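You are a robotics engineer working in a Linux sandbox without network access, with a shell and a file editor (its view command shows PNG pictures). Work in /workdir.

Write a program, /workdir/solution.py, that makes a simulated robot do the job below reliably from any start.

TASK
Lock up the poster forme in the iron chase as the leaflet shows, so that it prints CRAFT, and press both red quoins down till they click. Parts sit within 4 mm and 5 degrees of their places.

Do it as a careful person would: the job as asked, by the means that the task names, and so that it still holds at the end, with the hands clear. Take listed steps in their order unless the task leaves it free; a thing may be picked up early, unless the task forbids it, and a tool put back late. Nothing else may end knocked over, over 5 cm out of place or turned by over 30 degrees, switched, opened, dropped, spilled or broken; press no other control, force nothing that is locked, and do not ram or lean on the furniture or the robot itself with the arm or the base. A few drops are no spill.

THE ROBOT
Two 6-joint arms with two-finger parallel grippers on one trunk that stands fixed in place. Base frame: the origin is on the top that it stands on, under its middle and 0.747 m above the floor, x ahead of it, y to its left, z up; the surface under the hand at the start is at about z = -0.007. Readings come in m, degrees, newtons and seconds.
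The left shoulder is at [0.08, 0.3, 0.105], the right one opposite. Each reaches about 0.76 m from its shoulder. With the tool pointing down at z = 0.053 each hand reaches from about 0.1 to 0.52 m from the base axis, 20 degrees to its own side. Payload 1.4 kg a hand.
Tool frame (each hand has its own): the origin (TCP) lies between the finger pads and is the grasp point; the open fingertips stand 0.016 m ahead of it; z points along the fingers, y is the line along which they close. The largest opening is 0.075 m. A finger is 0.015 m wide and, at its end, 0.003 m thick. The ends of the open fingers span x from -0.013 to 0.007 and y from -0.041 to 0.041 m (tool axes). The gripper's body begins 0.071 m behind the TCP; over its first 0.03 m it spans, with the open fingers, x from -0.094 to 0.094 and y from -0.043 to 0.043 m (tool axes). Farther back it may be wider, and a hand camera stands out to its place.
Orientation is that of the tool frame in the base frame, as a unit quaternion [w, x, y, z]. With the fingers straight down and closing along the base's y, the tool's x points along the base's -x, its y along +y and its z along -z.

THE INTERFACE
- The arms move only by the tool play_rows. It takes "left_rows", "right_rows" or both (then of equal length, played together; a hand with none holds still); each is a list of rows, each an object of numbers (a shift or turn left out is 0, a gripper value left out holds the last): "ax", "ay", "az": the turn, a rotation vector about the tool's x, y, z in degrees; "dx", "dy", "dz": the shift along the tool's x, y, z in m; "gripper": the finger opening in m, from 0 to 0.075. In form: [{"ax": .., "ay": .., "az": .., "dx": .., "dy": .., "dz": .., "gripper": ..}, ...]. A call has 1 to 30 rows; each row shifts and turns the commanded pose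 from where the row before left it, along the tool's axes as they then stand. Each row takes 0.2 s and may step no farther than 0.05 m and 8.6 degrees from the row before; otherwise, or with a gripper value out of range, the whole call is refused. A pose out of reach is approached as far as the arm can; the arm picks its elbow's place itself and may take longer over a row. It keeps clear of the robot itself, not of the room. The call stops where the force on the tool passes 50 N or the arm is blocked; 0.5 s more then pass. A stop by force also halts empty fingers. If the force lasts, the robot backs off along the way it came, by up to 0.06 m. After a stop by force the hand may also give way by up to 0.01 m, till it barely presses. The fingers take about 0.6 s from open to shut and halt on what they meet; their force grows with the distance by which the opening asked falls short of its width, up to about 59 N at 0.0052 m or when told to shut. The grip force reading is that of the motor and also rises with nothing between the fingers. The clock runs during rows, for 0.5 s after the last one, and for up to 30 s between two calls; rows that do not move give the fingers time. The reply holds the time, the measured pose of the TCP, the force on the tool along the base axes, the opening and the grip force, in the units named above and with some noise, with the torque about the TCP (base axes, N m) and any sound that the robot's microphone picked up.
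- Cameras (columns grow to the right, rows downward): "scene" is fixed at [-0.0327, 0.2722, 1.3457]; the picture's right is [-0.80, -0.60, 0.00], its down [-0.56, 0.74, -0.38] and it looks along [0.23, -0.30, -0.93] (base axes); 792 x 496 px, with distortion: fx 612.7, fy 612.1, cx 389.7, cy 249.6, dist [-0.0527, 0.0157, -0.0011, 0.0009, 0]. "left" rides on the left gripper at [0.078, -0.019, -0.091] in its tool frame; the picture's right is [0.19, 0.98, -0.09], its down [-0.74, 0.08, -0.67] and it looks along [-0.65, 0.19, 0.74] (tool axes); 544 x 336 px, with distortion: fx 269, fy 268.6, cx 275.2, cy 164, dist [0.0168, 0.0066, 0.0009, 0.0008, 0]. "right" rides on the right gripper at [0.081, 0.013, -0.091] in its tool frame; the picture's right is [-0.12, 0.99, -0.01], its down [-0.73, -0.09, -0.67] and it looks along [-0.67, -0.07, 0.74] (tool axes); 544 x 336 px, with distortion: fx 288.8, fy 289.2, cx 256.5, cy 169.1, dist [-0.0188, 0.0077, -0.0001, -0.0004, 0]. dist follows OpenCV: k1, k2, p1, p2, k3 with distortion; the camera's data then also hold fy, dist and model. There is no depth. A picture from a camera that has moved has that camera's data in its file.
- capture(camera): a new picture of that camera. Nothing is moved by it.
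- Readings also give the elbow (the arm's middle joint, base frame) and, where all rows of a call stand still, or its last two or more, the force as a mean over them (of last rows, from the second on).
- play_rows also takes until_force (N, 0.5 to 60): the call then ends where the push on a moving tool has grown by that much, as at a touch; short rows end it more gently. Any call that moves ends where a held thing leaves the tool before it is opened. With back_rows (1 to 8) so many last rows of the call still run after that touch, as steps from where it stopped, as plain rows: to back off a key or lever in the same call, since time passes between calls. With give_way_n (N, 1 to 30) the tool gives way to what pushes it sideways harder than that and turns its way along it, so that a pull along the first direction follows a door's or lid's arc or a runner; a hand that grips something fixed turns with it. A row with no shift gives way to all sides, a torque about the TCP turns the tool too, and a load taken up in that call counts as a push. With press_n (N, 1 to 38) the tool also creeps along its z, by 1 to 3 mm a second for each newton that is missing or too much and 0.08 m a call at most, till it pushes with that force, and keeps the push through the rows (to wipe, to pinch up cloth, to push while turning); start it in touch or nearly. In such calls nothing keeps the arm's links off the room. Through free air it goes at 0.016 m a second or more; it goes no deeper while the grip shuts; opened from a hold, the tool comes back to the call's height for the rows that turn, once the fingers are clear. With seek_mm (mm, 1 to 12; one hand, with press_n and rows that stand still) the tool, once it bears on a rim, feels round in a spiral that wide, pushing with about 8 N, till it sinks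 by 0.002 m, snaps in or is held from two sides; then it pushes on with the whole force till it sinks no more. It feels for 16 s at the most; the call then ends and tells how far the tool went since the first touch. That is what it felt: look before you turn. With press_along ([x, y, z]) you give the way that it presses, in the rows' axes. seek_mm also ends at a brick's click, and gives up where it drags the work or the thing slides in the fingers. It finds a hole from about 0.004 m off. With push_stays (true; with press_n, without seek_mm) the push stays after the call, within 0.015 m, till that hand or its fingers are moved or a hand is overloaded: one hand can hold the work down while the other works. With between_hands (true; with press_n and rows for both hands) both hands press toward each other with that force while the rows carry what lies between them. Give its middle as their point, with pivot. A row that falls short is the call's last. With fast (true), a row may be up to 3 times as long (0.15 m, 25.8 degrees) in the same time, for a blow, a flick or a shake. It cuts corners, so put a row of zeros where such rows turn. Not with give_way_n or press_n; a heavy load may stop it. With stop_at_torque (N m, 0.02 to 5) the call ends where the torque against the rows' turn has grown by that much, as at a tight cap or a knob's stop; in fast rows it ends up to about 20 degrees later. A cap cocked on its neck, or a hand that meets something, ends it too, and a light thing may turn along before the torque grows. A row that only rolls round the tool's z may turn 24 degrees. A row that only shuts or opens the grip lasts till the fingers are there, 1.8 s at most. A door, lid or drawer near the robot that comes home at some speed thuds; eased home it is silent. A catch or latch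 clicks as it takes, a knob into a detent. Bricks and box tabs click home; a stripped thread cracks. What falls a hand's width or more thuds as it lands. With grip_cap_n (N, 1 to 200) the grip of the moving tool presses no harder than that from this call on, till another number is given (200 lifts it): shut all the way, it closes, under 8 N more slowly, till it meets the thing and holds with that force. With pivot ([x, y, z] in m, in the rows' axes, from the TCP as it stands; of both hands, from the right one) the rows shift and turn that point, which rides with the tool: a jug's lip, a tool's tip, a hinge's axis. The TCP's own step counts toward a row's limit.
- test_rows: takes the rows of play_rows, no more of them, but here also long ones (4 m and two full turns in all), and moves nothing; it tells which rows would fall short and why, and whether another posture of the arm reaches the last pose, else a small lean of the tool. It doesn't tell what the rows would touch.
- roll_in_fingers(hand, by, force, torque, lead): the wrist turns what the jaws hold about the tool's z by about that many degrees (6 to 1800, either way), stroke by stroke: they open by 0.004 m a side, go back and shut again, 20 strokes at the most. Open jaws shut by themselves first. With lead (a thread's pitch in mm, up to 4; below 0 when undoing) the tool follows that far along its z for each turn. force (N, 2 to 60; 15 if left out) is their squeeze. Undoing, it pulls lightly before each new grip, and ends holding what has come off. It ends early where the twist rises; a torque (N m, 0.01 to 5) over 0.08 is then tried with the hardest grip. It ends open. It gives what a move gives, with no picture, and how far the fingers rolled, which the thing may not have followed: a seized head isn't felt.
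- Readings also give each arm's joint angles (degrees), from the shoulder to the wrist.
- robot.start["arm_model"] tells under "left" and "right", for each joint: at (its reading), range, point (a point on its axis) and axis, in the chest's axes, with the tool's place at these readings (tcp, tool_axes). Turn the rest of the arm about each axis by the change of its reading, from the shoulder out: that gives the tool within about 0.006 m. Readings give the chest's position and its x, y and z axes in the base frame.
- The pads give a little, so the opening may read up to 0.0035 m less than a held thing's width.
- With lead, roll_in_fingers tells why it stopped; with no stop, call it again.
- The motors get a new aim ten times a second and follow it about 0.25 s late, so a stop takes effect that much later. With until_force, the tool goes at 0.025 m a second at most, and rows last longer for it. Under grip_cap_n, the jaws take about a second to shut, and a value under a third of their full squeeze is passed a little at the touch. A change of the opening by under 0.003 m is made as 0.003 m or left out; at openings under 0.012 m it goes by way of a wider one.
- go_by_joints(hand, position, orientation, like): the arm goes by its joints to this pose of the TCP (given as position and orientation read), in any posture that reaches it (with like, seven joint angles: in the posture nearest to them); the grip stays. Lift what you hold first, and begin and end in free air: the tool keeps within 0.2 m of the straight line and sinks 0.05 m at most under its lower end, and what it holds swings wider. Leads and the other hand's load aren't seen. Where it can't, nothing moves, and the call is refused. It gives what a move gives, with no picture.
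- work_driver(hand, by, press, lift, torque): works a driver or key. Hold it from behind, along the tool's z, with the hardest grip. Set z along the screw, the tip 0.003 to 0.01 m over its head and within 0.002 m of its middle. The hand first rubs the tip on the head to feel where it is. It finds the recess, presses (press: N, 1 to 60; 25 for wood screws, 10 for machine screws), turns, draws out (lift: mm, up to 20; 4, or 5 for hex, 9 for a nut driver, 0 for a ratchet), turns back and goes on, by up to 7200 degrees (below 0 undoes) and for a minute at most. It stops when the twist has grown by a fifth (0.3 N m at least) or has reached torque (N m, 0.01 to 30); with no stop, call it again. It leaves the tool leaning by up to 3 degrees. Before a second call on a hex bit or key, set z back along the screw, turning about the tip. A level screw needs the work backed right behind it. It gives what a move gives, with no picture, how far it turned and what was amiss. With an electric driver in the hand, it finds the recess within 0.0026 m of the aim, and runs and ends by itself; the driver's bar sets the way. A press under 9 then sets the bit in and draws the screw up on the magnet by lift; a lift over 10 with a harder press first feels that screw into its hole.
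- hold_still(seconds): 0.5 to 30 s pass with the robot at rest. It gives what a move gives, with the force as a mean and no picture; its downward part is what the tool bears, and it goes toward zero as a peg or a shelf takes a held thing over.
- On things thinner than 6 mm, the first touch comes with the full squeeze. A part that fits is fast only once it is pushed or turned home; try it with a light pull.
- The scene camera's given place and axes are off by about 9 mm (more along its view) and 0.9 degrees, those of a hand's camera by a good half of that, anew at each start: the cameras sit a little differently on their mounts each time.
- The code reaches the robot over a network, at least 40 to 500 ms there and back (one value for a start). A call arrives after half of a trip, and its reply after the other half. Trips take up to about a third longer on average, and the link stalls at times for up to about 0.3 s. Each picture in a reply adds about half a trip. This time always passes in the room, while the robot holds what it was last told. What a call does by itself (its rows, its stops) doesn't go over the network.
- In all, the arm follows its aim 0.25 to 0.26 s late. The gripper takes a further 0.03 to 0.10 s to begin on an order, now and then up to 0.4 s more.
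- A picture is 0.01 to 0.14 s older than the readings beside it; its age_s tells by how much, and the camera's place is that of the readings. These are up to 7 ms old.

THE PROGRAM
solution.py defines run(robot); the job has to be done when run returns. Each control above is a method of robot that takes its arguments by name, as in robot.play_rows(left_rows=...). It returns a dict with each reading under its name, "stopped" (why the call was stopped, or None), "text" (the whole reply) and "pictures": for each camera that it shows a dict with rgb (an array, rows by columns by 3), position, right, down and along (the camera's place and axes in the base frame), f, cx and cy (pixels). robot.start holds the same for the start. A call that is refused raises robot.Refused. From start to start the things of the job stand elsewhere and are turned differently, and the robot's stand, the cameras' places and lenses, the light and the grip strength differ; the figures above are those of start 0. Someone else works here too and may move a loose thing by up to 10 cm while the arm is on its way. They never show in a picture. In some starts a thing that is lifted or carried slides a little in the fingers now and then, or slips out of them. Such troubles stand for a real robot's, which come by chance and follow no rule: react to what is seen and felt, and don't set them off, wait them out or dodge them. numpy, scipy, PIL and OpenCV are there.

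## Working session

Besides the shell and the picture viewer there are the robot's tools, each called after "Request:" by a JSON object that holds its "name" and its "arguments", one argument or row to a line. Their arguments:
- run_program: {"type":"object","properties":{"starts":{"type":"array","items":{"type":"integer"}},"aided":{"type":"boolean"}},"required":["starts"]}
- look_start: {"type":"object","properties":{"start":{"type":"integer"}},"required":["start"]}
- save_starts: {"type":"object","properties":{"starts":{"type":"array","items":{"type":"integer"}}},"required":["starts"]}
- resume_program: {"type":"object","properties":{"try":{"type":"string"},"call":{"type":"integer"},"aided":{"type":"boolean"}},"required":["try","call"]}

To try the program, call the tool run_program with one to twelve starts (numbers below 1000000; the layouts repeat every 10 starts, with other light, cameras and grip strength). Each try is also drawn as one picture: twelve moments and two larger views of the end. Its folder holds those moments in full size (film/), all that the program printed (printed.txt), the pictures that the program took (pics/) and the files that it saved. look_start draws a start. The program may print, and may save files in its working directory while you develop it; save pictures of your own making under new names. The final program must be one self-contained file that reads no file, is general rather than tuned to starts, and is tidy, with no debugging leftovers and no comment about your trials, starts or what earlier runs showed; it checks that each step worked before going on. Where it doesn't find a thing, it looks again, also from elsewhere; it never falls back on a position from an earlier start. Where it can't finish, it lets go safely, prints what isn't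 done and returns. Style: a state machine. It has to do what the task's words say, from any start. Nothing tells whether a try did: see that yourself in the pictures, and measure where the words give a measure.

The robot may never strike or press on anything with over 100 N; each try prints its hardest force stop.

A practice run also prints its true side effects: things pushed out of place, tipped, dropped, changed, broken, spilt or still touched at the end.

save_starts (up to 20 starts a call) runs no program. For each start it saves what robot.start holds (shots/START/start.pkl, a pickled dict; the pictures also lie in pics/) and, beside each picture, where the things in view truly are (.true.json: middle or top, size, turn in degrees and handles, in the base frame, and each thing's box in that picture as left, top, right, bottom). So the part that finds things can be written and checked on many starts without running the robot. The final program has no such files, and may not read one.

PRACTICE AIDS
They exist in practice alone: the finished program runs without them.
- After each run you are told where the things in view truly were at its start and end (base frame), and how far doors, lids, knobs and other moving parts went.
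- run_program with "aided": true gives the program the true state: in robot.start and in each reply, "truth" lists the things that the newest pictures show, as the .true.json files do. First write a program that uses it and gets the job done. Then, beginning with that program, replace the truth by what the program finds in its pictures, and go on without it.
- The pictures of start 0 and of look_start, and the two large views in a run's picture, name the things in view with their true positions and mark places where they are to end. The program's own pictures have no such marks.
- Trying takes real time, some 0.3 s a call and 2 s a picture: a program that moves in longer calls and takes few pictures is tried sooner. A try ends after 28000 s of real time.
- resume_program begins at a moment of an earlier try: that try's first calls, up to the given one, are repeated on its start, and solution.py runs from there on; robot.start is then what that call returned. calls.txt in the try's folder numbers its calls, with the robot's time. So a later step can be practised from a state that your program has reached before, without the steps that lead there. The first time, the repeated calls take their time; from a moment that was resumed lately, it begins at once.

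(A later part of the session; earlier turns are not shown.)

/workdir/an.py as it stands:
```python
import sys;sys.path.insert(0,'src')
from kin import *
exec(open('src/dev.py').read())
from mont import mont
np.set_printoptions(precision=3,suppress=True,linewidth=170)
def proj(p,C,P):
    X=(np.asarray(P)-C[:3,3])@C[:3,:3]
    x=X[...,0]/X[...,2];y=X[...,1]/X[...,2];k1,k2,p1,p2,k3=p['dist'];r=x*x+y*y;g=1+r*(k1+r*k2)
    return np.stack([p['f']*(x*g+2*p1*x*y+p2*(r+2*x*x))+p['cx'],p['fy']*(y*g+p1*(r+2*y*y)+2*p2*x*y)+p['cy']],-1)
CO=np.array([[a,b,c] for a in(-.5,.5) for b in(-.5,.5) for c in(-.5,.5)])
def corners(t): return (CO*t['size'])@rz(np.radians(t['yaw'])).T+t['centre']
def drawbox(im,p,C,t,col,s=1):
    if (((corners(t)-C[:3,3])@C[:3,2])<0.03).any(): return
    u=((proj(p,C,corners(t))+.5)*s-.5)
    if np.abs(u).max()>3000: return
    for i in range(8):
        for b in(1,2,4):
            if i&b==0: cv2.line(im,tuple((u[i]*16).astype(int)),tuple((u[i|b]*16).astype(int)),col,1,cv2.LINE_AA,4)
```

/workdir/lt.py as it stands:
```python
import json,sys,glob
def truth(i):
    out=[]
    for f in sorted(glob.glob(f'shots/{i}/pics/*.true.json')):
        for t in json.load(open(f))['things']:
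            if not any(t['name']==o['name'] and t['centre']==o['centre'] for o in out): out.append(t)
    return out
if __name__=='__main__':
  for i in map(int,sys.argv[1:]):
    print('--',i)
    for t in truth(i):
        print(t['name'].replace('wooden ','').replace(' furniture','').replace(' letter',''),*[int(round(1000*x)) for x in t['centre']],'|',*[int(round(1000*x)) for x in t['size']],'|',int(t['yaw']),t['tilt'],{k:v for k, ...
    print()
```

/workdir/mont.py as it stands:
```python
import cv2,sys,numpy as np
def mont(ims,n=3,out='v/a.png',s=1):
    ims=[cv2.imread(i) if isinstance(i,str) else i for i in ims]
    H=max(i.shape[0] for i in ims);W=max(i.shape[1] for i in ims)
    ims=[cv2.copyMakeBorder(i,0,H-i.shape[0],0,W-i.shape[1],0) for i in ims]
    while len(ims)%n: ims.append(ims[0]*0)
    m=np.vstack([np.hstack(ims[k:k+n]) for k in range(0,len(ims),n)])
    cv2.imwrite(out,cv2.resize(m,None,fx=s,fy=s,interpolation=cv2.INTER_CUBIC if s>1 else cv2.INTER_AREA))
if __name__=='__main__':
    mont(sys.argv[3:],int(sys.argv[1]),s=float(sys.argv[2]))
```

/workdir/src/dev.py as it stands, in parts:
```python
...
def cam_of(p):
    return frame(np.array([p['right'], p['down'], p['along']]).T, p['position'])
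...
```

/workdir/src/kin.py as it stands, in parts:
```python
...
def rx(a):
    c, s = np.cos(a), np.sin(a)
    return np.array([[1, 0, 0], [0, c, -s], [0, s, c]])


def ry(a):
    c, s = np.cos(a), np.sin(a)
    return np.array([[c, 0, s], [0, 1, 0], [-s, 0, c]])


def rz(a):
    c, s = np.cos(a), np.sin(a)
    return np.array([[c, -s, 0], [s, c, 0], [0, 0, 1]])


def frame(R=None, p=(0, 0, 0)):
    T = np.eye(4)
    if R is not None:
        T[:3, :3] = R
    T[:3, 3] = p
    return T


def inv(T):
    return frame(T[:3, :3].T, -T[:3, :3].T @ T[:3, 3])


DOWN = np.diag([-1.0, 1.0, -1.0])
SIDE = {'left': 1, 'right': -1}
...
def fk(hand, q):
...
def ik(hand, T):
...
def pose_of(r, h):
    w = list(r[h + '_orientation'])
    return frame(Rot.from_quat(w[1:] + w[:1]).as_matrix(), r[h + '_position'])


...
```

View /workdir/v/a.png

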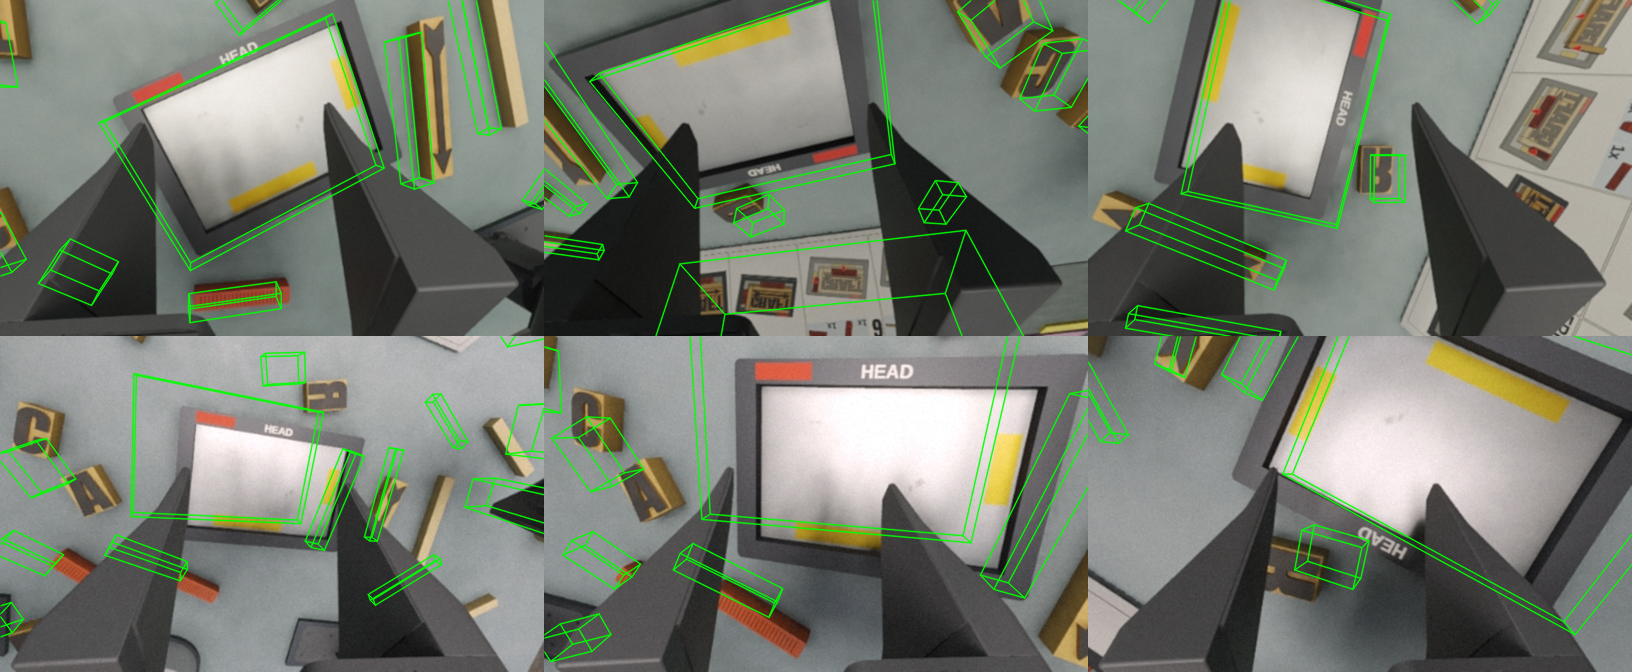

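```bash
cd /workdir; cat > t3.py <<'E'
from an import *
log=pickle.load(open('runs/004_start0/log.pkl','rb'))
h,r,c,T=log[32];p=c['pictures'][h];im=p['rgb'][...,::-1].copy()
mont([im[:300]],1,s=3)
E
python3 t3.py
```

```text
(no output)
```

View /workdir/v/a.png

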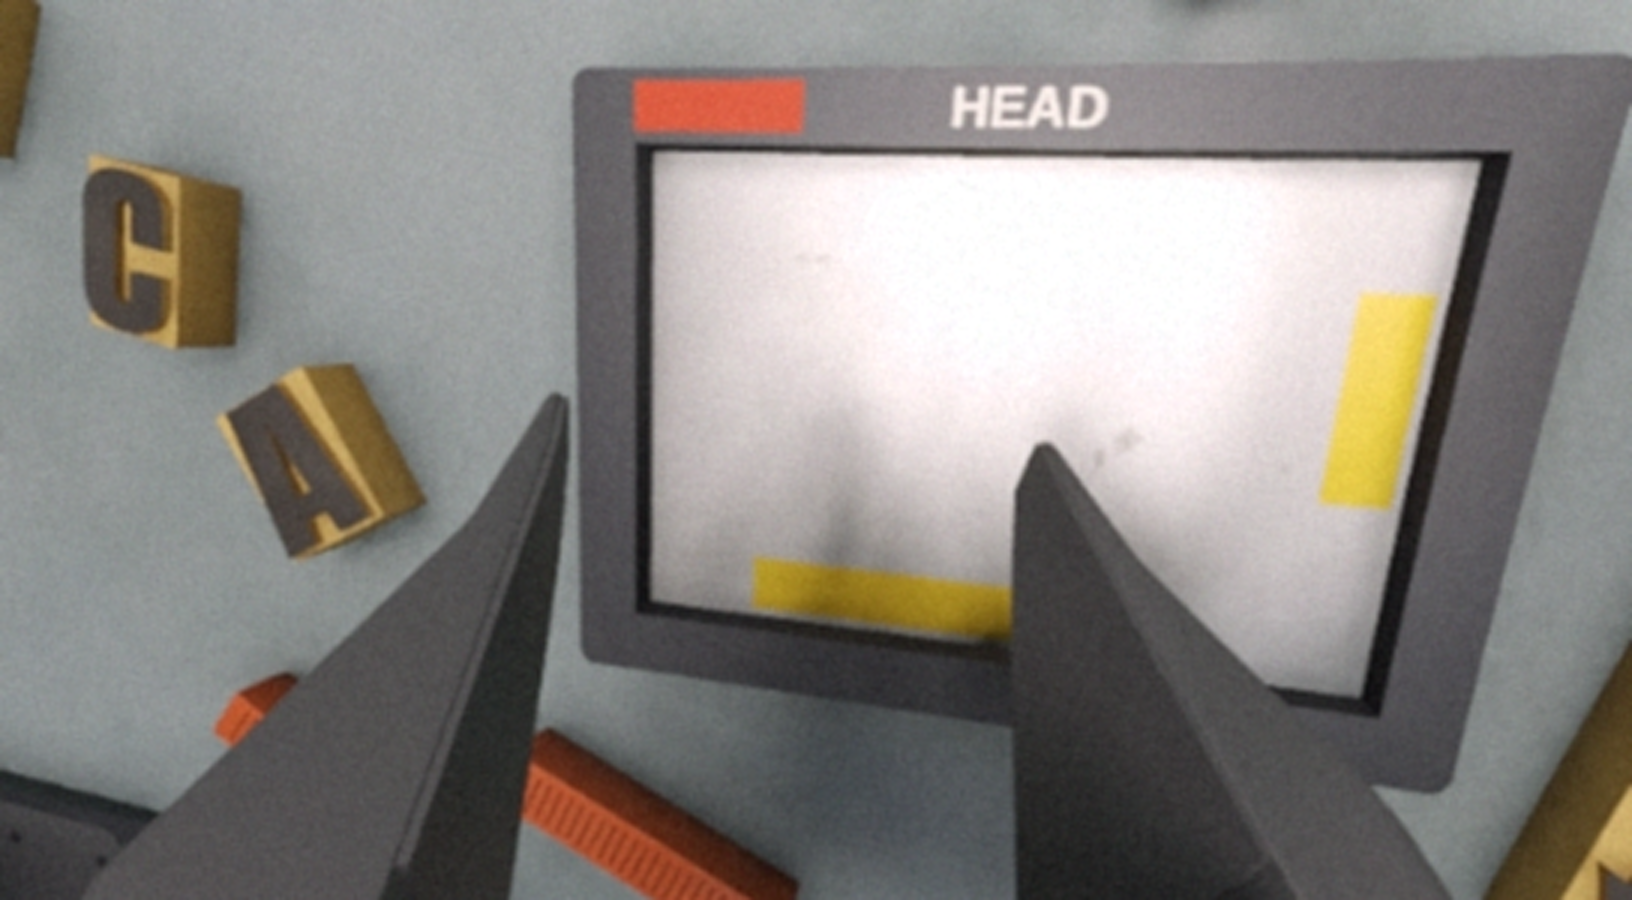

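```bash
cd /workdir; cat >> an.py <<'E'
def rays(p,uv):
    K=np.array([[p['f'],0,p['cx']],[0,p['fy'],p['cy']],[0,0,1]])
    n=cv2.undistortPoints(np.array(uv,float).reshape(-1,1,2),K,np.array(p['dist'],float))[:,0]
    return np.c_[n,np.ones(len(n))]
def back(p,C,uv,z):
    d=rays(p,uv)@C[:3,:3].T
    return C[:3,3]+d*((z-C[2,3])/d[:,2])[:,None]
E
cat > t3.py <<'E'
from an import *
log=pickle.load(open('runs/004_start0/log.pkl','rb'))
h,r,c,T=log[32];p=c['pictures'][h]
f=lambda l:(np.array(l)+.5)/3-.5
O=np.array([[-114,81,15.4],[114,81,15.4],[114,-81,15.4],[-114,-81,15.4]])
_,rv,tv=cv2.solvePnP(O,rays(p,f([(572,70),(1639,53),(1449,795),(580,660)]))[:,:2].copy(),np.eye(3),None)
C=inv(frame(cv2.Rodrigues(rv)[0],tv.ravel()));print(C)
print(back(p,C,f([(572,70),(1639,53),(1449,795),(580,660),(636,143),(1512,152),(1380,716),(636,612),(633,79),(805,78),(804,133),(634,132),(952,86),(1108,127)]),15.4)[:,:2].round(1).tolist())
for z in (0,2,4):print(back(p,C,f([(654,151),(1480,161),(1362,698),(651,601),(1360,294),(1437,296),(1392,508),(1321,502),(755,557),(753,607)]),z)[:,:2].round(1).tolist())
from lt import truth
import collections
D=collections.defaultdict(list)
for i in list(range(8))+[9,17,19]:
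    t=truth(i);s=[x for x in t if 'chase' in x['name']][0]['size'];s=(s[0]+s[1])/.390
    for x in t: D[x['name']].append(np.array(x['size'])/s*1000)
for k,v in D.items(): print(k,np.mean(v,0).round(2),np.std(v,0).round(2))
E
python3 t3.py
```

```text
[[  0.975   0.098  -0.198   0.791]
 [  0.054  -0.975  -0.215  23.65 ]
 [ -0.214   0.199  -0.956 220.653]
 [  0.      0.      0.      1.   ]]
[[-114.0, 81.0], [114.0, 81.0], [114.0, -81.0], [-114.0, -80.9], [-96.5, 63.9], [97.3, 63.3], [96.6, -63.5], [-96.1, -63.4], [-97.3, 78.9], [-52.7, 79.0], [-52.4, 66.7], [-97.1, 66.5], [-17.4, 77.1], [18.3, 68.4]]
[[-98.5, 65.0], [99.0, 64.4], [99.0, -65.8], [-98.5, -65.6], [80.9, 35.0], [96.6, 35.2], [96.8, -15.5], [81.2, -15.6], [-65.5, -47.5], [-65.6, -63.2]]
[[-97.6, 64.6], [98.1, 64.1], [98.1, -65.0], [-97.6, -64.8], [80.1, 34.9], [95.7, 35.1], [96.0, -15.1], [80.5, -15.2], [-64.9, -46.9], [-65.0, -62.5]]
[[-96.7, 64.2], [97.2, 63.7], [97.2, -64.2], [-96.7, -64.0], [79.4, 34.8], [94.9, 35.0], [95.1, -14.8], [79.8, -14.9], [-64.3, -46.2], [-64.4, -61.7]]
iron chase [227.77 162.23  15.47] [0.12 0.12 0.32]
wooden t letter [28.22 48.94 22.52] [0.27 0.22 0.34]
wooden f letter [26.67 48.98 22.49] [0.31 0.24 0.34]
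wooden a letter [36.59 48.98 22.49] [0.25 0.24 0.34]
wooden r letter [33.32 48.98 22.49] [0.27 0.24 0.34]
wooden c letter [29.91 49.   22.4 ] [0.31 0.27 0.31]
wooden arrow block [156.04  24.67  22.49] [0.18 0.31 0.34]
long furniture strip [156.04  16.39  15.47] [0.18 0.32 0.32]
short furniture strip [106.33  16.39  15.47] [0.28 0.32 0.32]
long wedge quoin [96.68 19.3  21.12] [0.22 0.31 0.26]
short wedge quoin [19.3  54.07 21.12] [0.31 0.26 0.26]
wooden k letter [37.07 51.83 23.03] [1.9  2.57 0.89]
wooden e letter [26.76 52.84 23.46] [1.14 2.26 1.1 ]
cardboard core [ 56.36  56.36 279.38] [ 0.36  0.36 14.38]
tub [132.68 132.68 128.66] [0.48 0.48 0.47]
poster forme leaflet [421.92 193.88 266.21] [13.91  6.39  8.78]
developer tank [120.11 120.11 130.12] [5.19 5.19 5.63]
oil can [192.26  80.62 192.26] [1.67 0.7  1.67]
```

```bash
cd /workdir; cat > ch0.py <<'E'
from an import *
from scipy.optimize import least_squares
def chase_edges(step=0.004):
    P=[];Tn=[];N=[];K=[]
    def rect(u0,u1,v0,v1,z,k,m=0.002):
        c=np.array([[u0,v0,z],[u1,v0,z],[u1,v1,z],[u0,v1,z]])/1000
        for i in range(4):
            a,b=c[i],c[(i+1)%4];L=np.linalg.norm(b-a);t=(b-a)/L
            for x in np.linspace(m,L-m,max(3,int(L/step))):
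                P.append(a+t*x);Tn.append(t);N.append([t[1],-t[0],0]);K.append(k)
    rect(-118,118,-84,84,16,0,.006);rect(-118,118,-84,84,0,1,.006);rect(-100,100,-66,66,16,2);rect(-100,100,-66,66,4,3)
    rect(-100.5,-54.5,69,81.8,16.1,4);rect(82.3,98.3,-15.4,36.2,4.1,5);rect(-66.7,29.3,-64,-48,4.1,6)
    return np.array(P),np.array(Tn),np.array(N),np.array(K)
EP,ET,EN,EK=chase_edges()
def samp(im,u):
    return cv2.remap(im,u[...,0].astype('f4'),u[...,1].astype('f4'),cv2.INTER_LINEAR,borderMode=cv2.BORDER_REPLICATE)
def measure(p,im,mask,C,R):
    e=C[:3,3];d=e-EP;face=(d*EN).sum(1)/np.linalg.norm(d,axis=1)
    top=EP+d*((0.016-EP[:,2])/d[:,2])[:,None]
    inside=(abs(top[:,0])<0.0985)&(abs(top[:,1])<0.0645)
    vis=np.where(EK==1,face>0.15,np.where(np.isin(EK,(3,5,6)),inside,True))&((-d@C[:3,2])>0.03)
    vis&=~((EK==2)&(face<0.03)&(face>-0.2))&~((EK==0)&(face>-0.03)&(face<0.2))
    u=proj(p,C,EP);t=proj(p,C,EP+ET*1e-4)-u;t/=np.linalg.norm(t,axis=1)[:,None]
    n=np.c_[-t[:,1],t[:,0]];n*=np.sign(((proj(p,C,EP+EN*1e-4)-u)*n).sum(1))[:,None]
    vis&=(u[:,0]>3)&(u[:,0]<540)&(u[:,1]>3)&(u[:,1]<332)&(samp(mask,u[None])[0]==0)
    L=np.ones(3)/3;w=np.zeros((len(EP),3))
    w[EK==0]=np.where(face[EK==0]>0,-1,1)[:,None]*L;w[EK==1]=L;w[EK==2]=np.where(face[EK==2]>0,-1,1)[:,None]*L;w[EK==3]=-L
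    w[EK==4]=(-.7,.7,0);w[EK>4]=(-.35,-.35,.7)
    i=np.nonzero(vis)[0]
    if len(i)<5: return i,u[i],n[i],0
    s=np.arange(-R-1,R+1.1,0.5)
    pr=sum(samp(im,u[i,None]+n[i,None]*s[:,None]+t[i,None]*a) for a in(-1.5,0,1.5))/3
    g=((pr[:,2:]-pr[:,:-2])*w[i,None]).sum(2);k=g[:,1:-1].argmax(1)+1;j=np.arange(len(i))
    a,b,c=g[j,k-1],g[j,k],g[j,k+1];good=(b>2.5)&(b>=a)&(b>=c)
    off=s[1:-1][k]+0.5*np.clip(0.5*(a-c)/(a-2*b+c-1e-9),-1,1)
    return i[good],(u[i]+n[i]*off[:,None])[good],n[i][good],len(i)
def ex(x): return frame(Rot.from_rotvec(x[:3]).as_matrix(),x[3:6])
def fit(p,im,mask,C,Rs=(14,10,7,4,3,2,2)):
    for R in Rs:
        i,u,n,nv=measure(p,im,mask,C,R)
        if len(i)<20: return C,0,None
        f=lambda x:np.r_[((proj(p,ex(x)@C,EP[i])-u)*n).sum(1),x[:3]*5*R,x[3:]*20*R]
        r=least_squares(f,np.zeros(6),loss='cauchy',f_scale=R/5,max_nfev=8);C=ex(r.x)@C
    return C,(abs(r.fun[:-6])<0.7).sum()/(nv+10),(i,u,n,r.fun[:-6])
if __name__=='__main__':
  run=sys.argv[1]
  log=pickle.load(open(f'runs/{run}/log.pkl','rb'));out=[]
  rng=np.random.default_rng(0)
  for hand in SIDE:
    es=[e for e in log if e[0]==hand]
    st=np.array([e[2]['pictures'][hand]['rgb'] for e in es],'f4')
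    g=cv2.GaussianBlur(np.percentile(np.ptp(st,axis=3),85,axis=0),(0,0),2)
    mask=cv2.dilate((cv2.GaussianBlur(np.percentile(st.mean(3),80,axis=0),(0,0),1)<0.85*np.percentile(st.mean(3),60)).astype('u1')*255,np.ones((9,9)))
    cv2.imwrite(f'v/mask_{hand}.png',mask)
    for e in es:
        h,r,c,T=e;p=c['pictures'][h];t=[t for t in c['truth'] if 'chase' in t['name']]
        if not t: continue
        t=t[0];s=(t['size'][0]+t['size'][1])/.404
        O=frame(rz(np.radians(t['yaw'])),np.array(t['centre'])-(0,0,.008*s))
        im=p['rgb'].astype('f4');warm=cv2.GaussianBlur(np.clip((im[...,0]-im[...,2])/(im[...,0]+20)-0.1,0,.3)-0.03,(0,0),5)
        P=np.vstack([(rng.uniform(-.4,.4,(int(max(o['size'])*200),3))*o['size'])@rz(np.radians(o['yaw'])).T+o['centre'] for o in c['truth'] if any(k in o['name'] for k in('wood','strip','quoin'))]+[(EP[EK>=4][::2]*s)@O[:3,:3].T+O[:3,3]])
        C0=cam_of(p);Tp=frame(None,r[h+'_position']);warm[mask>0]=0;warm[[0,-1]]=0;warm[:,[0,-1]]=0
        P=P[(P-C0[:3,3])@C0[:3,2]>0.08]
        H=[Tp@ex(np.r_[rng.normal(0,.06,3),rng.normal(0,.008,3)])@inv(Tp)@C0 for _ in range(4000)]
        sc=np.array([samp(warm,proj(p,C,P)[None]).sum() for C in H]);best=(None,0,None)
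        for k in np.argsort(-sc)[:8]:
            C=inv(O)@H[k];C[:3,3]/=s
            res=fit(p,im,mask,C)
            if res[1]>best[1]: best=res
            if best[1]>0.75: break
        print(round(best[1],2),end=' ',flush=True)
        if best[1]>0.55: out.append(dict(h=h,r=r,p=p,C=best[0],O=O,s=s,obs=best[2],T=T))
  pickle.dump(out,open(f'runs/{run}/fit.pkl','wb'))
E
python3 ch0.py 004_start0 > v/o0 & python3 ch0.py 004_start3; wait; echo; cat v/o0
```

```text
0.88 0.95 0.91 0.95 0.81 0.88 0.92 0.94 0.91 0.93 0.88 0.94 0.92 0.92 0.91 0.93 0.72 0.88 0.9 0.76 0.91 0.79 0.89 0.92 0.88 0.87 0.94 0.85 0.93 0.89 0.91 0.91 0.95 0.93 0.96 0.89 0.91 0.9 0.94 0.94 0.92 0.93 0.92 0.97 0.91 0.93 0.91 0.89 0.92 0.89 0.83 0.87 0.87 0.92 0.87 0.87 
0.92 0.95 0.92 0.91 0.86 0.94 0.93 0.95 0.53 0.96 0.92 0.9 0.91 0.66 0.95 0.93 0.94 0.92 0.9 0.91 0.92 0.96 0.94 0.92 0.97 0.9 0.92 0.95 0.93 0.92 0.94 0.91 0.86 0.96 0.93 0.94 0.9 0.9 0.91 0.95 0.92 0.95 0.95 0.95 0.95 0.89 0.95 0.9 0.93 0.94 0.93 0.89 0.91 0.91 0.97 0.95 
```

```bash
cd /workdir; cat > em.py <<'E'
from ch0 import *
def links(hand,q,geo=None):
    s=SIDE[hand]
    A=[frame(rz(-s*q[0]),(0.06,0.3*s,0.1047)),frame(ry(q[1]),(0.02,0,0)),frame(ry(q[2]-np.pi/2),(0,0,0.264)),frame(ry(q[3]-np.pi/2),(0.245,0,0.06)),frame(rx(s*(q[4]-np.pi/2)),(0,0,-0.074)),frame(rz(s*q[5])),frame(DOWN,(-0.044,0,-0.1663))]
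    T=np.eye(4);o=[]
    for i,a in enumerate(A):
        if geo is not None and i<6: a=frame(None,a[:3,3])@ex(geo[i])@frame(a[:3,:3])
        T=T@a;o.append(T)
    return o
def torque(hand,q):
    s=SIDE[hand];L=links(hand,q)
    ms=[(1,1.47,(0,0,.132)),(2,0.98,(.12,0,.054)),(3,.47,(.03,0,-.06)),(4,.4,(0,0,-.0)),(5,.7,(-.01,0,-.075))]
    ax=[-s*L[0][:3,2],L[1][:3,1],L[2][:3,1],L[3][:3,1],s*L[4][:3,0],s*L[5][:3,2]]
    return np.array([sum(np.cross(L[k][:3,:3]@c+L[k][:3,3]-L[j][:3,3],(0,0,-9.81*m))@ax[j] for k,m,c in ms if k>=j) for j in range(6)])
if __name__=='__main__':
 for run in sys.argv[1:]:
  D=pickle.load(open(f'runs/{run}/fit.pkl','rb'))
  for h in SIDE:
    E=[d for d in D if d['h']==h]
    Xs=np.array([inv(pose_of(d['r'],h))@cam_of(d['p']) for d in E]);X=np.median(Xs,0);X[:3,:3]=Rot.from_matrix(X[:3,:3]).as_matrix()
    for d in E:
        d['q']=ik(h,cam_of(d['p'])@inv(X));d['tau']=torque(h,d['q']);d['lag']=ik(h,d['T'])-d['q']
        i,u,n,e=d['obs'];k=abs(e)<1;d['obs']=(i[k][::3],u[k][::3],n[k][::3],e[k][::3])
    for a,d in enumerate(E): d['dir']=np.sign(d['q']-E[a-1]['q'])*(a>0)
    blocks=dict(off=[.06]*6,cam=[.01]*3+[.005]*3,obj=[1e-4,1e-4,.005,.0004,.0004,.0004,.002],comp=[.01]*6,sg=[.01]*6,dr=[.01]*6,lag=[.5]*6,geo=([.01]*3+[.002]*3)*6,gain=[.02]*6,sin=[.02]*12)
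    def cam(d,P):
        q=d['q']+P['off']+P['comp']*d['tau']+P['sg']*np.tanh(d['tau']/.05)+P['dr']*d['dir']+P['lag']*d['lag']+P['gain']*(d['q']-np.radians([0,30,90,60,90,0]))+P['sin'][:6]*np.sin(d['q'])+P['sin'][6:]*np.cos(d['q'])
        return links(h,q,P['geo'].reshape(6,6) if P['geo'].any() else None)[-1]@X@ex(P['cam'])
    for use in (['off','cam','obj'],['off','cam','obj','comp'],['off','cam','obj','comp','sg','dr'],['off','cam','obj','comp','gain'],['off','cam','obj','comp','geo'],['off','cam','obj','comp','sg','dr','lag','gain']):
        def un(x):
            P={k:np.zeros(len(v)) for k,v in blocks.items()};a=0
            for k in use: P[k]=x[a:a+len(blocks[k])]*blocks[k];a+=len(blocks[k])
            return P
        def f(x):
            P=un(x);o=[]
            for d in E:
                C=inv(d['O']@ex(P['obj']))@cam(d,P);C[:3,3]/=d['s']+P['obj'][6]
                i,u,n,e=d['obs'];o.append(((proj(d['p'],C,EP[i])-u)*n).sum(1))
            return np.r_[np.concatenate(o)/2,x]
        n=sum(len(blocks[k]) for k in use)
        r=least_squares(f,np.zeros(n),loss='soft_l1',max_nfev=12);P=un(r.x)
        er=[]
        for d in E:
            C=d['C'].copy();C[:3,3]*=d['s']+P['obj'][6];A=d['O']@ex(P['obj'])@C@inv(X);B=cam(d,P)@inv(X)
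            er.append(np.r_[(A[:3,3]-B[:3,3])*1000,np.degrees(Rot.from_matrix(A[:3,:3]@B[:3,:3].T).as_rotvec())])
        print(run,h,use[3:],'px',(np.median(abs(r.fun[:-n]))*3).round(2),'tcp',(np.median(np.abs(er),0)*1.5).round(2))
        if len(use)in(4,8): print('   ',*[f"{k} {(np.degrees(P[k]) if k not in('cam','lag','gain') else P[k]*1000).round(1)}" for k in use if k not in('obj','geo')])
E
python3 em.py 004_start0 > v/o0 & python3 em.py 004_start3; wait; cat v/o0
```

```text
004_start3 left [] px 1.02 tcp [2.35 1.8  1.6  0.45 0.99 0.14]
004_start3 left ['comp'] px 1.02 tcp [1.82 2.63 1.31 0.8  0.8  0.15]
    off [ 0.   0.2  0.3  0.9  0.2 -1.1] cam [-9.6 -2.3 -1.4  0.7 -2.8 -1.9] comp [-0.   0.   0.   0.4 -0.8  0.2]
004_start3 left ['comp', 'sg', 'dr'] px 0.58 tcp [1.38 1.9  1.21 0.64 0.6  0.15]
004_start3 left ['comp', 'gain'] px 0.94 tcp [1.6  2.62 1.42 0.82 0.56 0.18]
004_start3 left ['comp', 'geo'] px 0.9 tcp [1.03 0.81 0.59 0.29 0.15 0.17]
004_start3 left ['comp', 'sg', 'dr', 'lag', 'gain'] px 0.49 tcp [1.24 2.04 1.22 0.65 0.51 0.15]
    off [-0.5  0.  -1.3  1.1  0.3 -1.5] cam [-11.7  -2.6  -1.5   0.7  -4.5  -2.5] comp [ 0.   0.1  0.1  0.  -0.2 -0. ] sg [-0.   0.  -0.   0.1  0.1 -0.2] dr [-0.1 -0.  -0.  -0.1 -0.   0.3] lag [-338.8 -106.1  -77.9   55.2   -2.6 -357.2] gain [ -7.2 -16.5  11.9   9.7   7.    0.5]
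004_start3 right [] px 0.89 tcp [3.9  2.19 1.86 0.74 1.49 0.28]
004_start3 right ['comp'] px 0.89 tcp [4.13 2.11 1.9  0.76 1.62 0.26]
    off [ 0.9  1.1 -3.1 -2.2  0.7 -0.9] cam [-3.  -1.8 -0.4 -2.9  4.4 -3.5] comp [-0.  -0.   0.4 -0.3 -0.2  0.4]
004_start3 right ['comp', 'sg', 'dr'] px 0.77 tcp [3.82 2.04 1.37 0.79 1.57 0.24]
004_start3 right ['comp', 'gain'] px 0.86 tcp [3.44 3.3  1.53 0.99 1.48 0.26]
004_start3 right ['comp', 'geo'] px 0.58 tcp [1.1  0.71 0.72 0.24 0.3  0.17]
004_start3 right ['comp', 'sg', 'dr', 'lag', 'gain'] px 0.55 tcp [2.57 2.93 0.99 0.85 1.05 0.22]
    off [ 0.5 -2.7  3.5 -4.6  0.9  0.1] cam [-1.6  3.3  5.3 -4.5  3.9 -2.9] comp [-0.   0.1 -0.1  0.5  0.4  0. ] sg [-0.  -0.1  0.1  0.1  0.2  0.4] dr [-0.  -0.   0.   0.   0.1 -0.4] lag [-597.9  -73.1 -178.3 -157.6 -257.7  -79.3] gain [15.6 -2.1 -1.6  8.7  7.9 -3.3]
004_start0 left [] px 3.07 tcp [2.38 3.43 2.69 0.85 0.57 1.03]
004_start0 left ['comp'] px 2.17 tcp [2.47 2.34 2.19 0.57 0.74 0.28]
    off [-2.   7.  -8.7  9.7  2.3  2. ] cam [  2.1   3.1   3.5  -3.7 -12.6   6.3] comp [-0.  -0.2  0.3 -0.   1.5 -0.1]
004_start0 left ['comp', 'sg', 'dr'] px 2.05 tcp [2.13 2.24 1.91 0.63 1.   0.26]
004_start0 left ['comp', 'gain'] px 1.86 tcp [4.11 3.31 1.38 1.04 1.52 0.47]
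004_start0 left ['comp', 'geo'] px 1.49 tcp [1.82 1.54 1.01 0.42 0.42 0.35]
004_start0 left ['comp', 'sg', 'dr', 'lag', 'gain'] px 2.06 tcp [3.02 2.36 1.22 0.63 0.93 0.77]
    off [ 0.6  8.5 -4.5  9.3  2.6  0.8] cam [ 3.2  4.2  5.5 -2.8 -7.7 -0.7] comp [-0.  -0.2 -0.6 -0.3  0.1 -0. ] sg [-0.   0.2 -0.1  0.1  0.9 -0.2] dr [ 0.   0.2  0.1 -0.2  0.  -0.5] lag [-1081.2  -264.4  -220.6    18.4   -95.7   -89.7] gain [-46.5 -29.2 -15.9 -14.    8.7  10.7]
004_start0 right [] px 0.86 tcp [2.7  0.67 0.53 0.21 0.93 0.14]
004_start0 right ['comp'] px 0.7 tcp [1.86 1.18 0.81 0.29 0.72 0.2 ]
    off [ 1.4 -2.4  0.7 -3.6  0.8 -1.3] cam [ 3.3  0.1 -2.8  4.1  8.  13. ] comp [-0.   0.2  0.1  0.7  2.   0. ]
004_start0 right ['comp', 'sg', 'dr'] px 0.67 tcp [2.29 1.14 0.67 0.28 0.96 0.26]
004_start0 right ['comp', 'gain'] px 0.67 tcp [1.9  1.21 0.61 0.22 0.68 0.19]
004_start0 right ['comp', 'geo'] px 0.62 tcp [0.94 0.79 0.39 0.27 0.29 0.16]
004_start0 right ['comp', 'sg', 'dr', 'lag', 'gain'] px 0.54 tcp [1.36 0.91 0.42 0.32 0.58 0.22]
    off [ 1.2 -2.7  2.7 -4.   0.9 -1. ] cam [-1.7  0.2 -2.8  4.1  8.3 10.2] comp [ 0.   0.1 -0.1  0.6  0.3  0. ] sg [-0.  -0.1  0.1  0.1  0.1  0.3] dr [-0.   0.   0.1  0.  -0.1 -0.3] lag [-542.9  -52.1 -109.    15.2  144.8  198.9] gain [14.1  8.  -2.3  2.9 -2.5 -2.3]
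```

```bash
cd /workdir; python3 - <<'E'
s=open('em.py').read()
s=s.replace("sin=[.02]*12)","sin=[.02]*12,bt=[.02]*3,br=[.03]*3,k=[.5])")
s=s.replace("return links(h,q,P['geo'].reshape(6,6) if P['geo'].any() else None)[-1]@X@ex(P['cam'])","""T=links(h,q,P['geo'].reshape(6,6) if P['geo'].any() else None)[-1];B=frame(None,(.06,.3*SIDE[h],0))
        T[:3,3]+=P['k']*(d['r'][h+'_position']-T[:3,3])
        return B@ex(np.r_[P['br'],P['bt']])@inv(B)@T@X@ex(P['cam'])""")
a=s.index("    for use in (");b=s.index("\n",a)
s=s[:a]+"    for use in [['off','cam','obj']+u.split() for u in ('comp bt','comp bt br','comp k','comp bt br sg dr','comp bt br sg dr gain','comp bt br sg dr lag gain geo')]:"+s[b:]
s=s.replace("in(4,8)","in(9,)").replace("('cam','lag','gain')","('cam','lag','gain','bt','k')")
open('em.py','w').write(s)
E
python3 em.py 004_start0 > v/o0 & python3 em.py 004_start3; wait; cat v/o0
```

```text
004_start3 left ['comp', 'bt'] px 0.99 tcp [1.53 2.85 1.23 0.77 0.76 0.18]
004_start3 left ['comp', 'bt', 'br'] px 0.96 tcp [1.16 1.4  0.64 0.42 0.28 0.15]
004_start3 left ['comp', 'k'] px 0.94 tcp [1.35 2.36 1.38 0.8  0.55 0.2 ]
004_start3 left ['comp', 'bt', 'br', 'sg', 'dr'] px 0.48 tcp [0.47 0.92 0.63 0.34 0.15 0.12]
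004_start3 left ['comp', 'bt', 'br', 'sg', 'dr', 'gain'] px 0.46 tcp [0.42 0.99 0.68 0.29 0.14 0.14]
    off [ 0.2  1.6 -0.6  1.   0.2 -1.5] cam [-7.4 -2.9 -1.9  1.1 -3.7 -0.8] comp [ 0.   0.   0.1  0.2 -0.8 -0. ] bt [ 8.   2.1 -0.3] br [-0.3 -1.3 -0.1] sg [-0.   0.  -0.   0.1  0.  -0.2] dr [-0.1 -0.1 -0.1 -0.1 -0.   0.2] gain [ -1.9   1.    6.6   5.  -10.7   0.1]
004_start3 left ['comp', 'bt', 'br', 'sg', 'dr', 'lag', 'gain', 'geo'] px 0.37 tcp [0.38 0.6  0.41 0.18 0.14 0.09]
004_start3 right ['comp', 'bt'] px 0.89 tcp [3.95 2.76 1.76 0.97 1.52 0.27]
004_start3 right ['comp', 'bt', 'br'] px 0.66 tcp [1.14 0.54 0.78 0.19 0.37 0.18]
004_start3 right ['comp', 'k'] px 0.85 tcp [3.76 1.74 1.81 0.6  1.53 0.25]
004_start3 right ['comp', 'bt', 'br', 'sg', 'dr'] px 0.55 tcp [1.   0.71 0.71 0.2  0.27 0.16]
004_start3 right ['comp', 'bt', 'br', 'sg', 'dr', 'gain'] px 0.49 tcp [0.78 0.47 0.72 0.15 0.21 0.16]
    off [ 0.4 -1.1 -0.3 -2.6  0.8 -0.4] cam [-1.   0.4  1.9 -3.8  4.3 -3.8] comp [-0.   0.1 -0.  -0.1 -1.9  0. ] bt [-6.5 -6.3 -1.8] br [-1.3 -0.6  0.1] sg [ 0.  -0.  -0.   0.1  0.2  0.1] dr [-0.1 -0.  -0.  -0.  -0.1 -0.2] gain [ 9.1  2.9 16.9 10.9 -2.2 -1.8]
004_start3 right ['comp', 'bt', 'br', 'sg', 'dr', 'lag', 'gain', 'geo'] px 0.36 tcp [0.6  0.33 0.48 0.14 0.11 0.11]
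004_start0 left ['comp', 'bt'] px 2.15 tcp [2.99 1.87 1.67 0.43 1.3  0.19]
004_start0 left ['comp', 'bt', 'br'] px 1.97 tcp [4.39 1.87 2.14 0.42 1.55 0.34]
004_start0 left ['comp', 'k'] px 2.08 tcp [2.08 3.29 2.19 0.92 0.47 0.33]
004_start0 left ['comp', 'bt', 'br', 'sg', 'dr'] px 1.87 tcp [1.87 1.83 1.5  0.59 0.6  0.19]
004_start0 left ['comp', 'bt', 'br', 'sg', 'dr', 'gain'] px 1.63 tcp [2.16 2.48 1.47 0.74 0.75 0.34]
    off [ 2.6  6.3 -1.5  5.5  2.1  1.8] cam [ 3.9  0.2  0.5 -1.9 -8.1  0.4] comp [-0.  -0.2 -0.3  0.2  0.  -0. ] bt [27.5 14.3  9.5] br [ 0.4 -0.7 -0.7] sg [ 0.   0.2 -0.   0.3  0.8 -0. ] dr [-0.1  0.  -0.1 -0.1 -0.   0. ] gain [-27.3 -15.  -16.2   4.4   7.    7.8]
004_start0 left ['comp', 'bt', 'br', 'sg', 'dr', 'lag', 'gain', 'geo'] px 1.55 tcp [2.89 1.43 1.49 0.48 1.07 0.44]
004_start0 right ['comp', 'bt'] px 0.69 tcp [1.81 0.98 0.62 0.28 0.87 0.18]
004_start0 right ['comp', 'bt', 'br'] px 0.7 tcp [1.07 0.7  0.32 0.11 0.22 0.16]
004_start0 right ['comp', 'k'] px 0.69 tcp [1.9  1.16 0.79 0.28 0.72 0.2 ]
004_start0 right ['comp', 'bt', 'br', 'sg', 'dr'] px 0.52 tcp [0.71 0.64 0.44 0.16 0.22 0.12]
004_start0 right ['comp', 'bt', 'br', 'sg', 'dr', 'gain'] px 0.52 tcp [0.65 0.61 0.35 0.16 0.2  0.11]
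    off [-0.   1.  -1.5 -2.5  0.7 -1.1] cam [-0.2 -0.7 -3.5  4.1  5.2 13.5] comp [-0.   0.   0.1  0.4  0.8 -0. ] bt [-12.8   2.    0.9] br [ 0.4 -1.1 -0. ] sg [-0.   0.  -0.   0.1  0.   0.1] dr [-0.1 -0.  -0.   0.   0.  -0.4] gain [ 1.  -0.1  3.1 -9.5 -9.9  0. ]
004_start0 right ['comp', 'bt', 'br', 'sg', 'dr', 'lag', 'gain', 'geo'] px 0.41 tcp [0.34 0.54 0.37 0.16 0.22 0.1 ]
```

```bash
cd /workdir; python3 - <<'E'
s=open('em.py').read()
a=s.index("    for use in [");b=s.index("\n",a)
s=s[:a]+"    for use in [['off','cam','obj']+u.split() for u in ('comp bt br dr',)]:"+s[b:]
s=s.replace("in(9,)","in(7,)").replace("for h in SIDE:","for h in ['left']:").replace('max_nfev=12','max_nfev=40')
s+='''        for d,e,x in zip(E,er,Xs):
            C=d['C'].copy();C[:3,3]*=d['s'];A=d['O']@C@inv(X@ex(P['cam']));B=cam_of(d['p'])@inv(X)
            print(np.degrees(d['q']).round(0),e.round(1),np.degrees(Rot.from_matrix((x@inv(X))[:3,:3]).magnitude()).round(1),((A-B)[:3,3]*1000).round(0),np.degrees(Rot.from_matrix(A[:3,:3]@B[:3,:3].T).as_rotvec()).round(1))
'''
open('em2.py','w').write(s)
E
python3 em2.py 004_start0
```

```text
004_start0 left ['comp', 'bt', 'br', 'dr'] px 1.71 tcp [4.15 2.47 2.15 0.61 2.01 0.62]
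    off [  1.5  26.1 -10.5   7.2   2.1   1. ] cam [  6.6   0.7   2.3  -3.3 -10.    5.5] comp [ 0.  -0.6  0.1  1.4  4.   1.5] bt [27.3 11.5 25.6] br [-7.6 -6.1 -0.3] dr [-0.1  0.1 -0.1 -0.   0.   1.2]
[  52.   31.   62.   81.   89. -111.] [-3.6  2.   4.2 -0.4 -1.5  0.9] 0.2 [ 9. 17. -4.] [7.7 1.8 0.2]
[  67.   26.   54.   84.  112. -108.] [ 2.8  6.   2.5 -1.3  0.4 -0.7] 0.4 [12. 14. -9.] [8.2 0.1 0.3]
[  77.   43.   55.   84.  123. -105.] [ 7.1 -1.9 -1.5  0.   2.4 -0.6] 0.3 [17. 14. -5.] [ 8.  -1.3 -0.2]
[  76.   39.   67.   82.  118. -105.] [ 5.3  0.1 -1.7 -0.4  2.6 -0.7] 0.1 [17. 14. -1.] [ 7.9 -1.4 -0.5]
[  71.   44.   58.   75.  134. -104.] [ 6.9 -1.  -2.3  0.1  1.7 -0.3] 0.2 [14. 10. -6.] [ 7.6 -0.2 -0.3]
[  66.   34.   60.   77.  107. -101.] [ 3.1  2.4  0.1 -0.4  0.5 -0.5] 0.1 [12. 17. -7.] [8.3 0.  0.1]
[ 77.  35.  75.  82. 132. -98.] [ 4.7  2.5 -2.3 -0.7  2.4 -0.8] 0.3 [17.  9.  1.] [ 7.4 -1.5 -0.7]
[ 77.  42.  76.  84. 129. -98.] [ 5.2 -0.4 -0.8 -0.2  2.8 -0.6] 0.2 [21. 10.  4.] [ 7.5 -1.5 -0.7]
[ 81.  27.  71.  80. 131. -77.] [10.3  6.9 -2.1 -1.4  2.8 -0.7] 0.3 [16. 10. -2.] [ 7.8 -1.7 -0.3]
[65. 13. 92. 63. 91. 18.] [ 0.4  9.2  1.7 -2.1  1.4 -0.4] 0.2 [18. 22.  0.] [8.8 1.3 0.5]
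[40. 63. 32. 79. 49. 58.] [-2.6 -3.  -1.3  1.  -0.5  0.5] 2.0 [ -2.  18. -12.] [7.6 4.4 0.2]
[42. 52. 52. 79. 46. 58.] [-0.9 -2.1 -1.4  0.7 -0.1  0.6] 0.3 [  9.  17. -10.] [ 8.1  4.  -0.2]
[55. 46. 51. 79. 90. 64.] [ 0.5 -4.2  3.7  0.1  2.  -0.6] 0.2 [12. 20. -4.] [ 7.9  3.2 -0.2]
[38. 33. 81. 48. 51. 67.] [-0.7  4.5 -4.3  0.5 -2.4  0.1] 0.1 [ 16.  15. -17.] [7.4 4.7 0.5]
[39. 46. 54. 76. 50. 67.] [-4.1 -0.3  0.8  0.7 -1.3  0.4] 0.2 [  8.  17. -11.] [7.8 4.3 0.2]
[46. 35. 55. 80. 69. 68.] [-2.7  0.5  0.2 -0.1 -1.1 -0.1] 0.4 [ 13.  18. -11.] [7.9 3.2 0.4]
[40. 52. 43. 80. 56. 73.] [-4.3 -2.2  0.4  0.8 -1.   0.2] 0.1 [  2.  17. -12.] [7.7 4.2 0.1]
[44. 45. 59. 80. 64. 78.] [-0.6 -0.2 -0.7  0.4 -0.7  0.3] 0.1 [12. 19. -8.] [7.8 3.1 0. ]
[43. 44. 67. 80. 51. 78.] [-0.7 -1.6 -0.5  0.4 -0.7  0.4] 0.2 [12. 15. -8.] [ 8.1  3.3 -0.8]
[39. 42. 62. 80. 60. 79.] [-3.4 -0.8 -0.   0.6 -1.5  0.2] 0.1 [ 9. 16. -8.] [ 7.5  3.8 -0.4]
[41. 23. 59. 79. 54. 82.] [-10.6   1.1  -0.3  -0.2  -2.9  -0.1] 0.0 [ 16.  12. -18.] [8.  4.3 0.7]
[55. 34. 48. 80. 72. 86.] [ 0.9  1.5  4.4 -1.  -0.1 -0.5] 0.2 [ 16.  19. -18.] [8.6 2.3 0.7]
[44. 43. 61. 80. 55. 94.] [-0.1  0.2  0.7  0.1 -0.7  0.5] 0.4 [ 12.  18. -11.] [ 8.1  3.3 -0.1]
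[41. 31. 42. 80. 59. 96.] [-14.2   1.6   3.1  -0.3  -2.5  -0.1] 0.1 [  8.  14. -22.] [7.4 4.5 0.9]
[46. 51. 52. 80. 62. 97.] [-0.2 -1.3  0.1  0.3  0.1  0.4] 0.1 [  9.  21. -11.] [8.  3.3 0.1]
[ 59.  46.  52.  81.  92. 100.] [ 2.6 -3.5  1.5 -0.1  1.1 -0.4] 0.2 [15. 23. -8.] [8.1 1.3 0.2]
[ 51.  41.  53.  79.  76. 111.] [-0.5  1.6  0.2  0.3  0.2 -0.1] 0.1 [ 10.  23. -14.] [8.5 2.6 0.3]
```

```bash
cd /workdir; cat > em3.py <<'E'
from em import *
for run in sys.argv[1:]:
  D=pickle.load(open(f'runs/{run}/fit.pkl','rb'))
  for h in ['left']:
    E=[d for d in D if d['h']==h]
    Xs=np.array([inv(pose_of(d['r'],h))@cam_of(d['p']) for d in E]);X=np.median(Xs,0);X[:3,:3]=Rot.from_matrix(X[:3,:3]).as_matrix()
    for d in E:
        d['q']=ik(h,cam_of(d['p'])@inv(X));d['tau']=torque(h,d['q'])
        C=d['C'].copy();C[:3,3]*=d['s'];d['A']=d['O']@C
    B=frame(None,(.06,.3*SIDE[h],0))
    sg=np.array([.06]*6+[.01]*6+[.03]*3+[.02]*3+[.01]*3+[.006]*3)
    def er(x):
        x=x*sg;o=[]
        for d in E:
            T=B@ex(x[12:18])@inv(B)@fk(h,d['q']+x[:6]+x[6:12]*d['tau'])@X@ex(x[18:])
            M=inv(d['O'])@T@inv(d['A'])@d['O']
            o.append(np.r_[M[:3,3]*1000,np.degrees(Rot.from_matrix(M[:3,:3]).as_rotvec())])
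        return np.array(o)
    r=least_squares(lambda x:np.r_[(er(x)/[1,1,1,.3,.3,.2]).ravel(),x],0*sg)
    print((r.x*sg).reshape(-1,6))
    for a,(d,e) in enumerate(zip(E,er(r.x))): print(np.degrees(d['q']).round(0),e.round(1),d['tau'][3:].round(2),np.degrees(ik(h,d['T'])-d['q']).round(1),d['p']['age_s'],len(d['obs'][0]))
E
python3 em3.py 004_start0
```

```text
[[ 0.017  0.104 -0.067  0.139  0.037  0.023]
 [-0.    -0.002 -0.002  0.01   0.033 -0.002]
 [-0.006 -0.023 -0.004  0.027  0.007  0.003]
 [ 0.01   0.     0.001 -0.002 -0.009  0.006]]
[  52.   31.   62.   81.   89. -111.] [-1.6  1.1 -1.7 -0.5  0.4  0.1] [ 0.31 -0.06  0.01] [-0.1  0.5 -0.4  0.6  0.5 -0.3] 0.045 463
[  67.   26.   54.   84.  112. -108.] [-0.4  0.3  0.1 -0.3  0.1  0.3] [ 0.56 -0.24  0.01] [-0.1 -0.6  0.8  0.6  0.5  0.2] 0.022 339
[  77.   43.   55.   84.  123. -105.] [-0.4 -1.9  1.  -0.1 -0.2  0.1] [ 0.1  -0.33 -0.01] [ 0.  -0.7  1.3 -1.   0.9  0.1] 0.019 439
[  76.   39.   67.   82.  118. -105.] [-0.8 -0.4  0.7  0.1  0.   0.2] [-0.04 -0.3  -0.02] [-0.3 -1.   0.5 -0.4 -0.4  0.4] 0.043 505
[  71.   44.   58.   75.  134. -104.] [ 0.6  0.2  1.4  0.2 -0.1  0.1] [ 0.22 -0.41 -0.01] [-0.1  1.  -0.7 -0.2  0.4  0.3] 0.02 135
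[  66.   34.   60.   77.  107. -101.] [-0.   0.3  0.2 -0.4 -0.   0.3] [ 0.4  -0.21  0.01] [-0.1 -0.3  0.3  0.9 -0.2  0.9] 0.034 343
[ 77.  35.  75.  82. 132. -98.] [ 0.4 -0.   1.3 -0.   0.2  0.1] [-0.16 -0.39 -0.02] [ 0.1 -0.8  0.6 -0.6  0.6  0.2] 0.045 478
[ 77.  42.  76.  84. 129. -98.] [ 0.6 -2.6  0.   0.1  0.1 -0.1] [-0.37 -0.35 -0.03] [ 0.2  0.6 -0.7  0.6 -0.4  0.4] 0.022 329
[ 81.  27.  71.  80. 131. -77.] [ 0.6 -0.2  2.6  0.   0.1  0.2] [ 0.18 -0.39  0.01] [-0.2 -0.   0.5 -0.7  0.5  0.3] 0.026 326
[65. 13. 92. 63. 91. 18.] [ 0.8  0.7 -0.8  0.4 -0.  -0. ] [ 0.41  0.01 -0.  ] [-0.1 -0.7  0.2 -0.2 -0.3  0.3] 0.039 432
[40. 63. 32. 79. 49. 58.] [ 1.4  9.3 -1.6  0.2  0.1 -0.3] [ 0.23  0.38 -0.03] [-0.   0.  -0.   2.5 -0.5  0.4] 0.032 362
[42. 52. 52. 79. 46. 58.] [ 0.7  1.9 -0.5  0.3  0.  -0.3] [ 0.02  0.4  -0.02] [ 0.2 -0.7 -0.1  0.1 -0.5 -0.1] 0.036 482
[55. 46. 51. 79. 90. 64.] [-4.5  1.5 -2.9  1.3 -0.1  0.3] [ 0.2   0.06 -0.  ] [ 0.  -1.1 -0.5 -0.4  0.5  0.3] 0.023 308
[38. 33. 81. 48. 51. 67.] [ 2.7 -2.6  1.9 -0.3  0.1  0. ] [ 0.55  0.35 -0.04] [ 0.1 -1.1  0.6 -0.3 -0.4  0.4] 0.041 409
[39. 46. 54. 76. 50. 67.] [ 2.1  2.3 -1.2 -0.  -0.1 -0.2] [ 0.2   0.38 -0.02] [ 0.1  0.9 -0.4  0.3 -0.6  0.4] 0.018 458
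[46. 35. 55. 80. 69. 68.] [-1.3 -3.2 -0.2 -0.2  0.1 -0.1] [ 0.36  0.24 -0.02] [ 0.  -0.4  0.1  2.3  0.5  0.3] 0.041 454
[40. 52. 43. 80. 56. 73.] [ 0.7  6.2 -1.3  0.  -0.  -0. ] [ 0.25  0.34 -0.02] [-0.1  0.4 -0.7  4.3 -0.4  0.3] 0.022 420
[44. 45. 59. 80. 64. 78.] [-0.3 -2.2  0.5 -0.3  0.1 -0.2] [ 0.02  0.28 -0.  ] [ 0.1 -0.9  0.3  4.2  0.3  0.4] 0.029 407
[43. 44. 67. 80. 51. 78.] [-1.5 -0.5  0.7 -0.2 -0.   0.1] [-0.14  0.37  0.  ] [-0.2 -1.3  0.6  0.9 -0.6  0.2] 0.023 423
[39. 42. 62. 80. 60. 79.] [-0.9  0.9  0.5 -0.3  0.1  0.1] [ 0.02  0.32 -0.  ] [-0.1 -0.9 -0.7  1.9  0.5  0.4] 0.044 378
[41. 23. 59. 79. 54. 82.] [ 1.1 -4.5  1.5 -0.4 -0.2 -0. ] [ 0.6   0.34 -0.03] [ 0.1  0.4  0.2  0.1 -0.5  0.3] 0.031 507
[55. 34. 48. 80. 72. 86.] [-0.8 -4.1 -0.8 -0.  -0.1  0. ] [ 0.6   0.21 -0.02] [-0.1  0.5 -0.6  2.7  0.4  0.2] 0.038 410
[44. 43. 61. 80. 55. 94.] [ 0.4 -1.7  0.2 -0.   0.  -0.2] [0.05 0.35 0.01] [ 0.1 -0.4  0.9  1.5 -0.4  0.6] 0.025 480
[41. 31. 42. 80. 59. 96.] [ 1.6  2.9 -0.5 -0.3  0.2  0.1] [ 0.81  0.29 -0.03] [-0.3  0.2  0.7  3.   0.   0.5] 0.045 492
[46. 51. 52. 80. 62. 97.] [ 0.7  0.2 -0.1  0.3  0.  -0.4] [0.06 0.3  0.01] [ 0.2 -1.3  0.5  4.6  0.4  0.4] 0.029 392
[ 59.  46.  52.  81.  92. 100.] [-3.4 -3.3 -0.6  0.2 -0.2 -0. ] [ 0.18  0.05 -0.  ] [-0.1 -1.1 -0.4  2.5  0.5  0.2] 0.016 341
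[ 51.  41.  53.  79.  76. 111.] [ 1.6 -0.5 -0.4  0.2 -0.4 -0. ] [ 0.34  0.19 -0.  ] [-0.  -0.7  0.3  0.3 -0.4  0.5] 0.02 415
```

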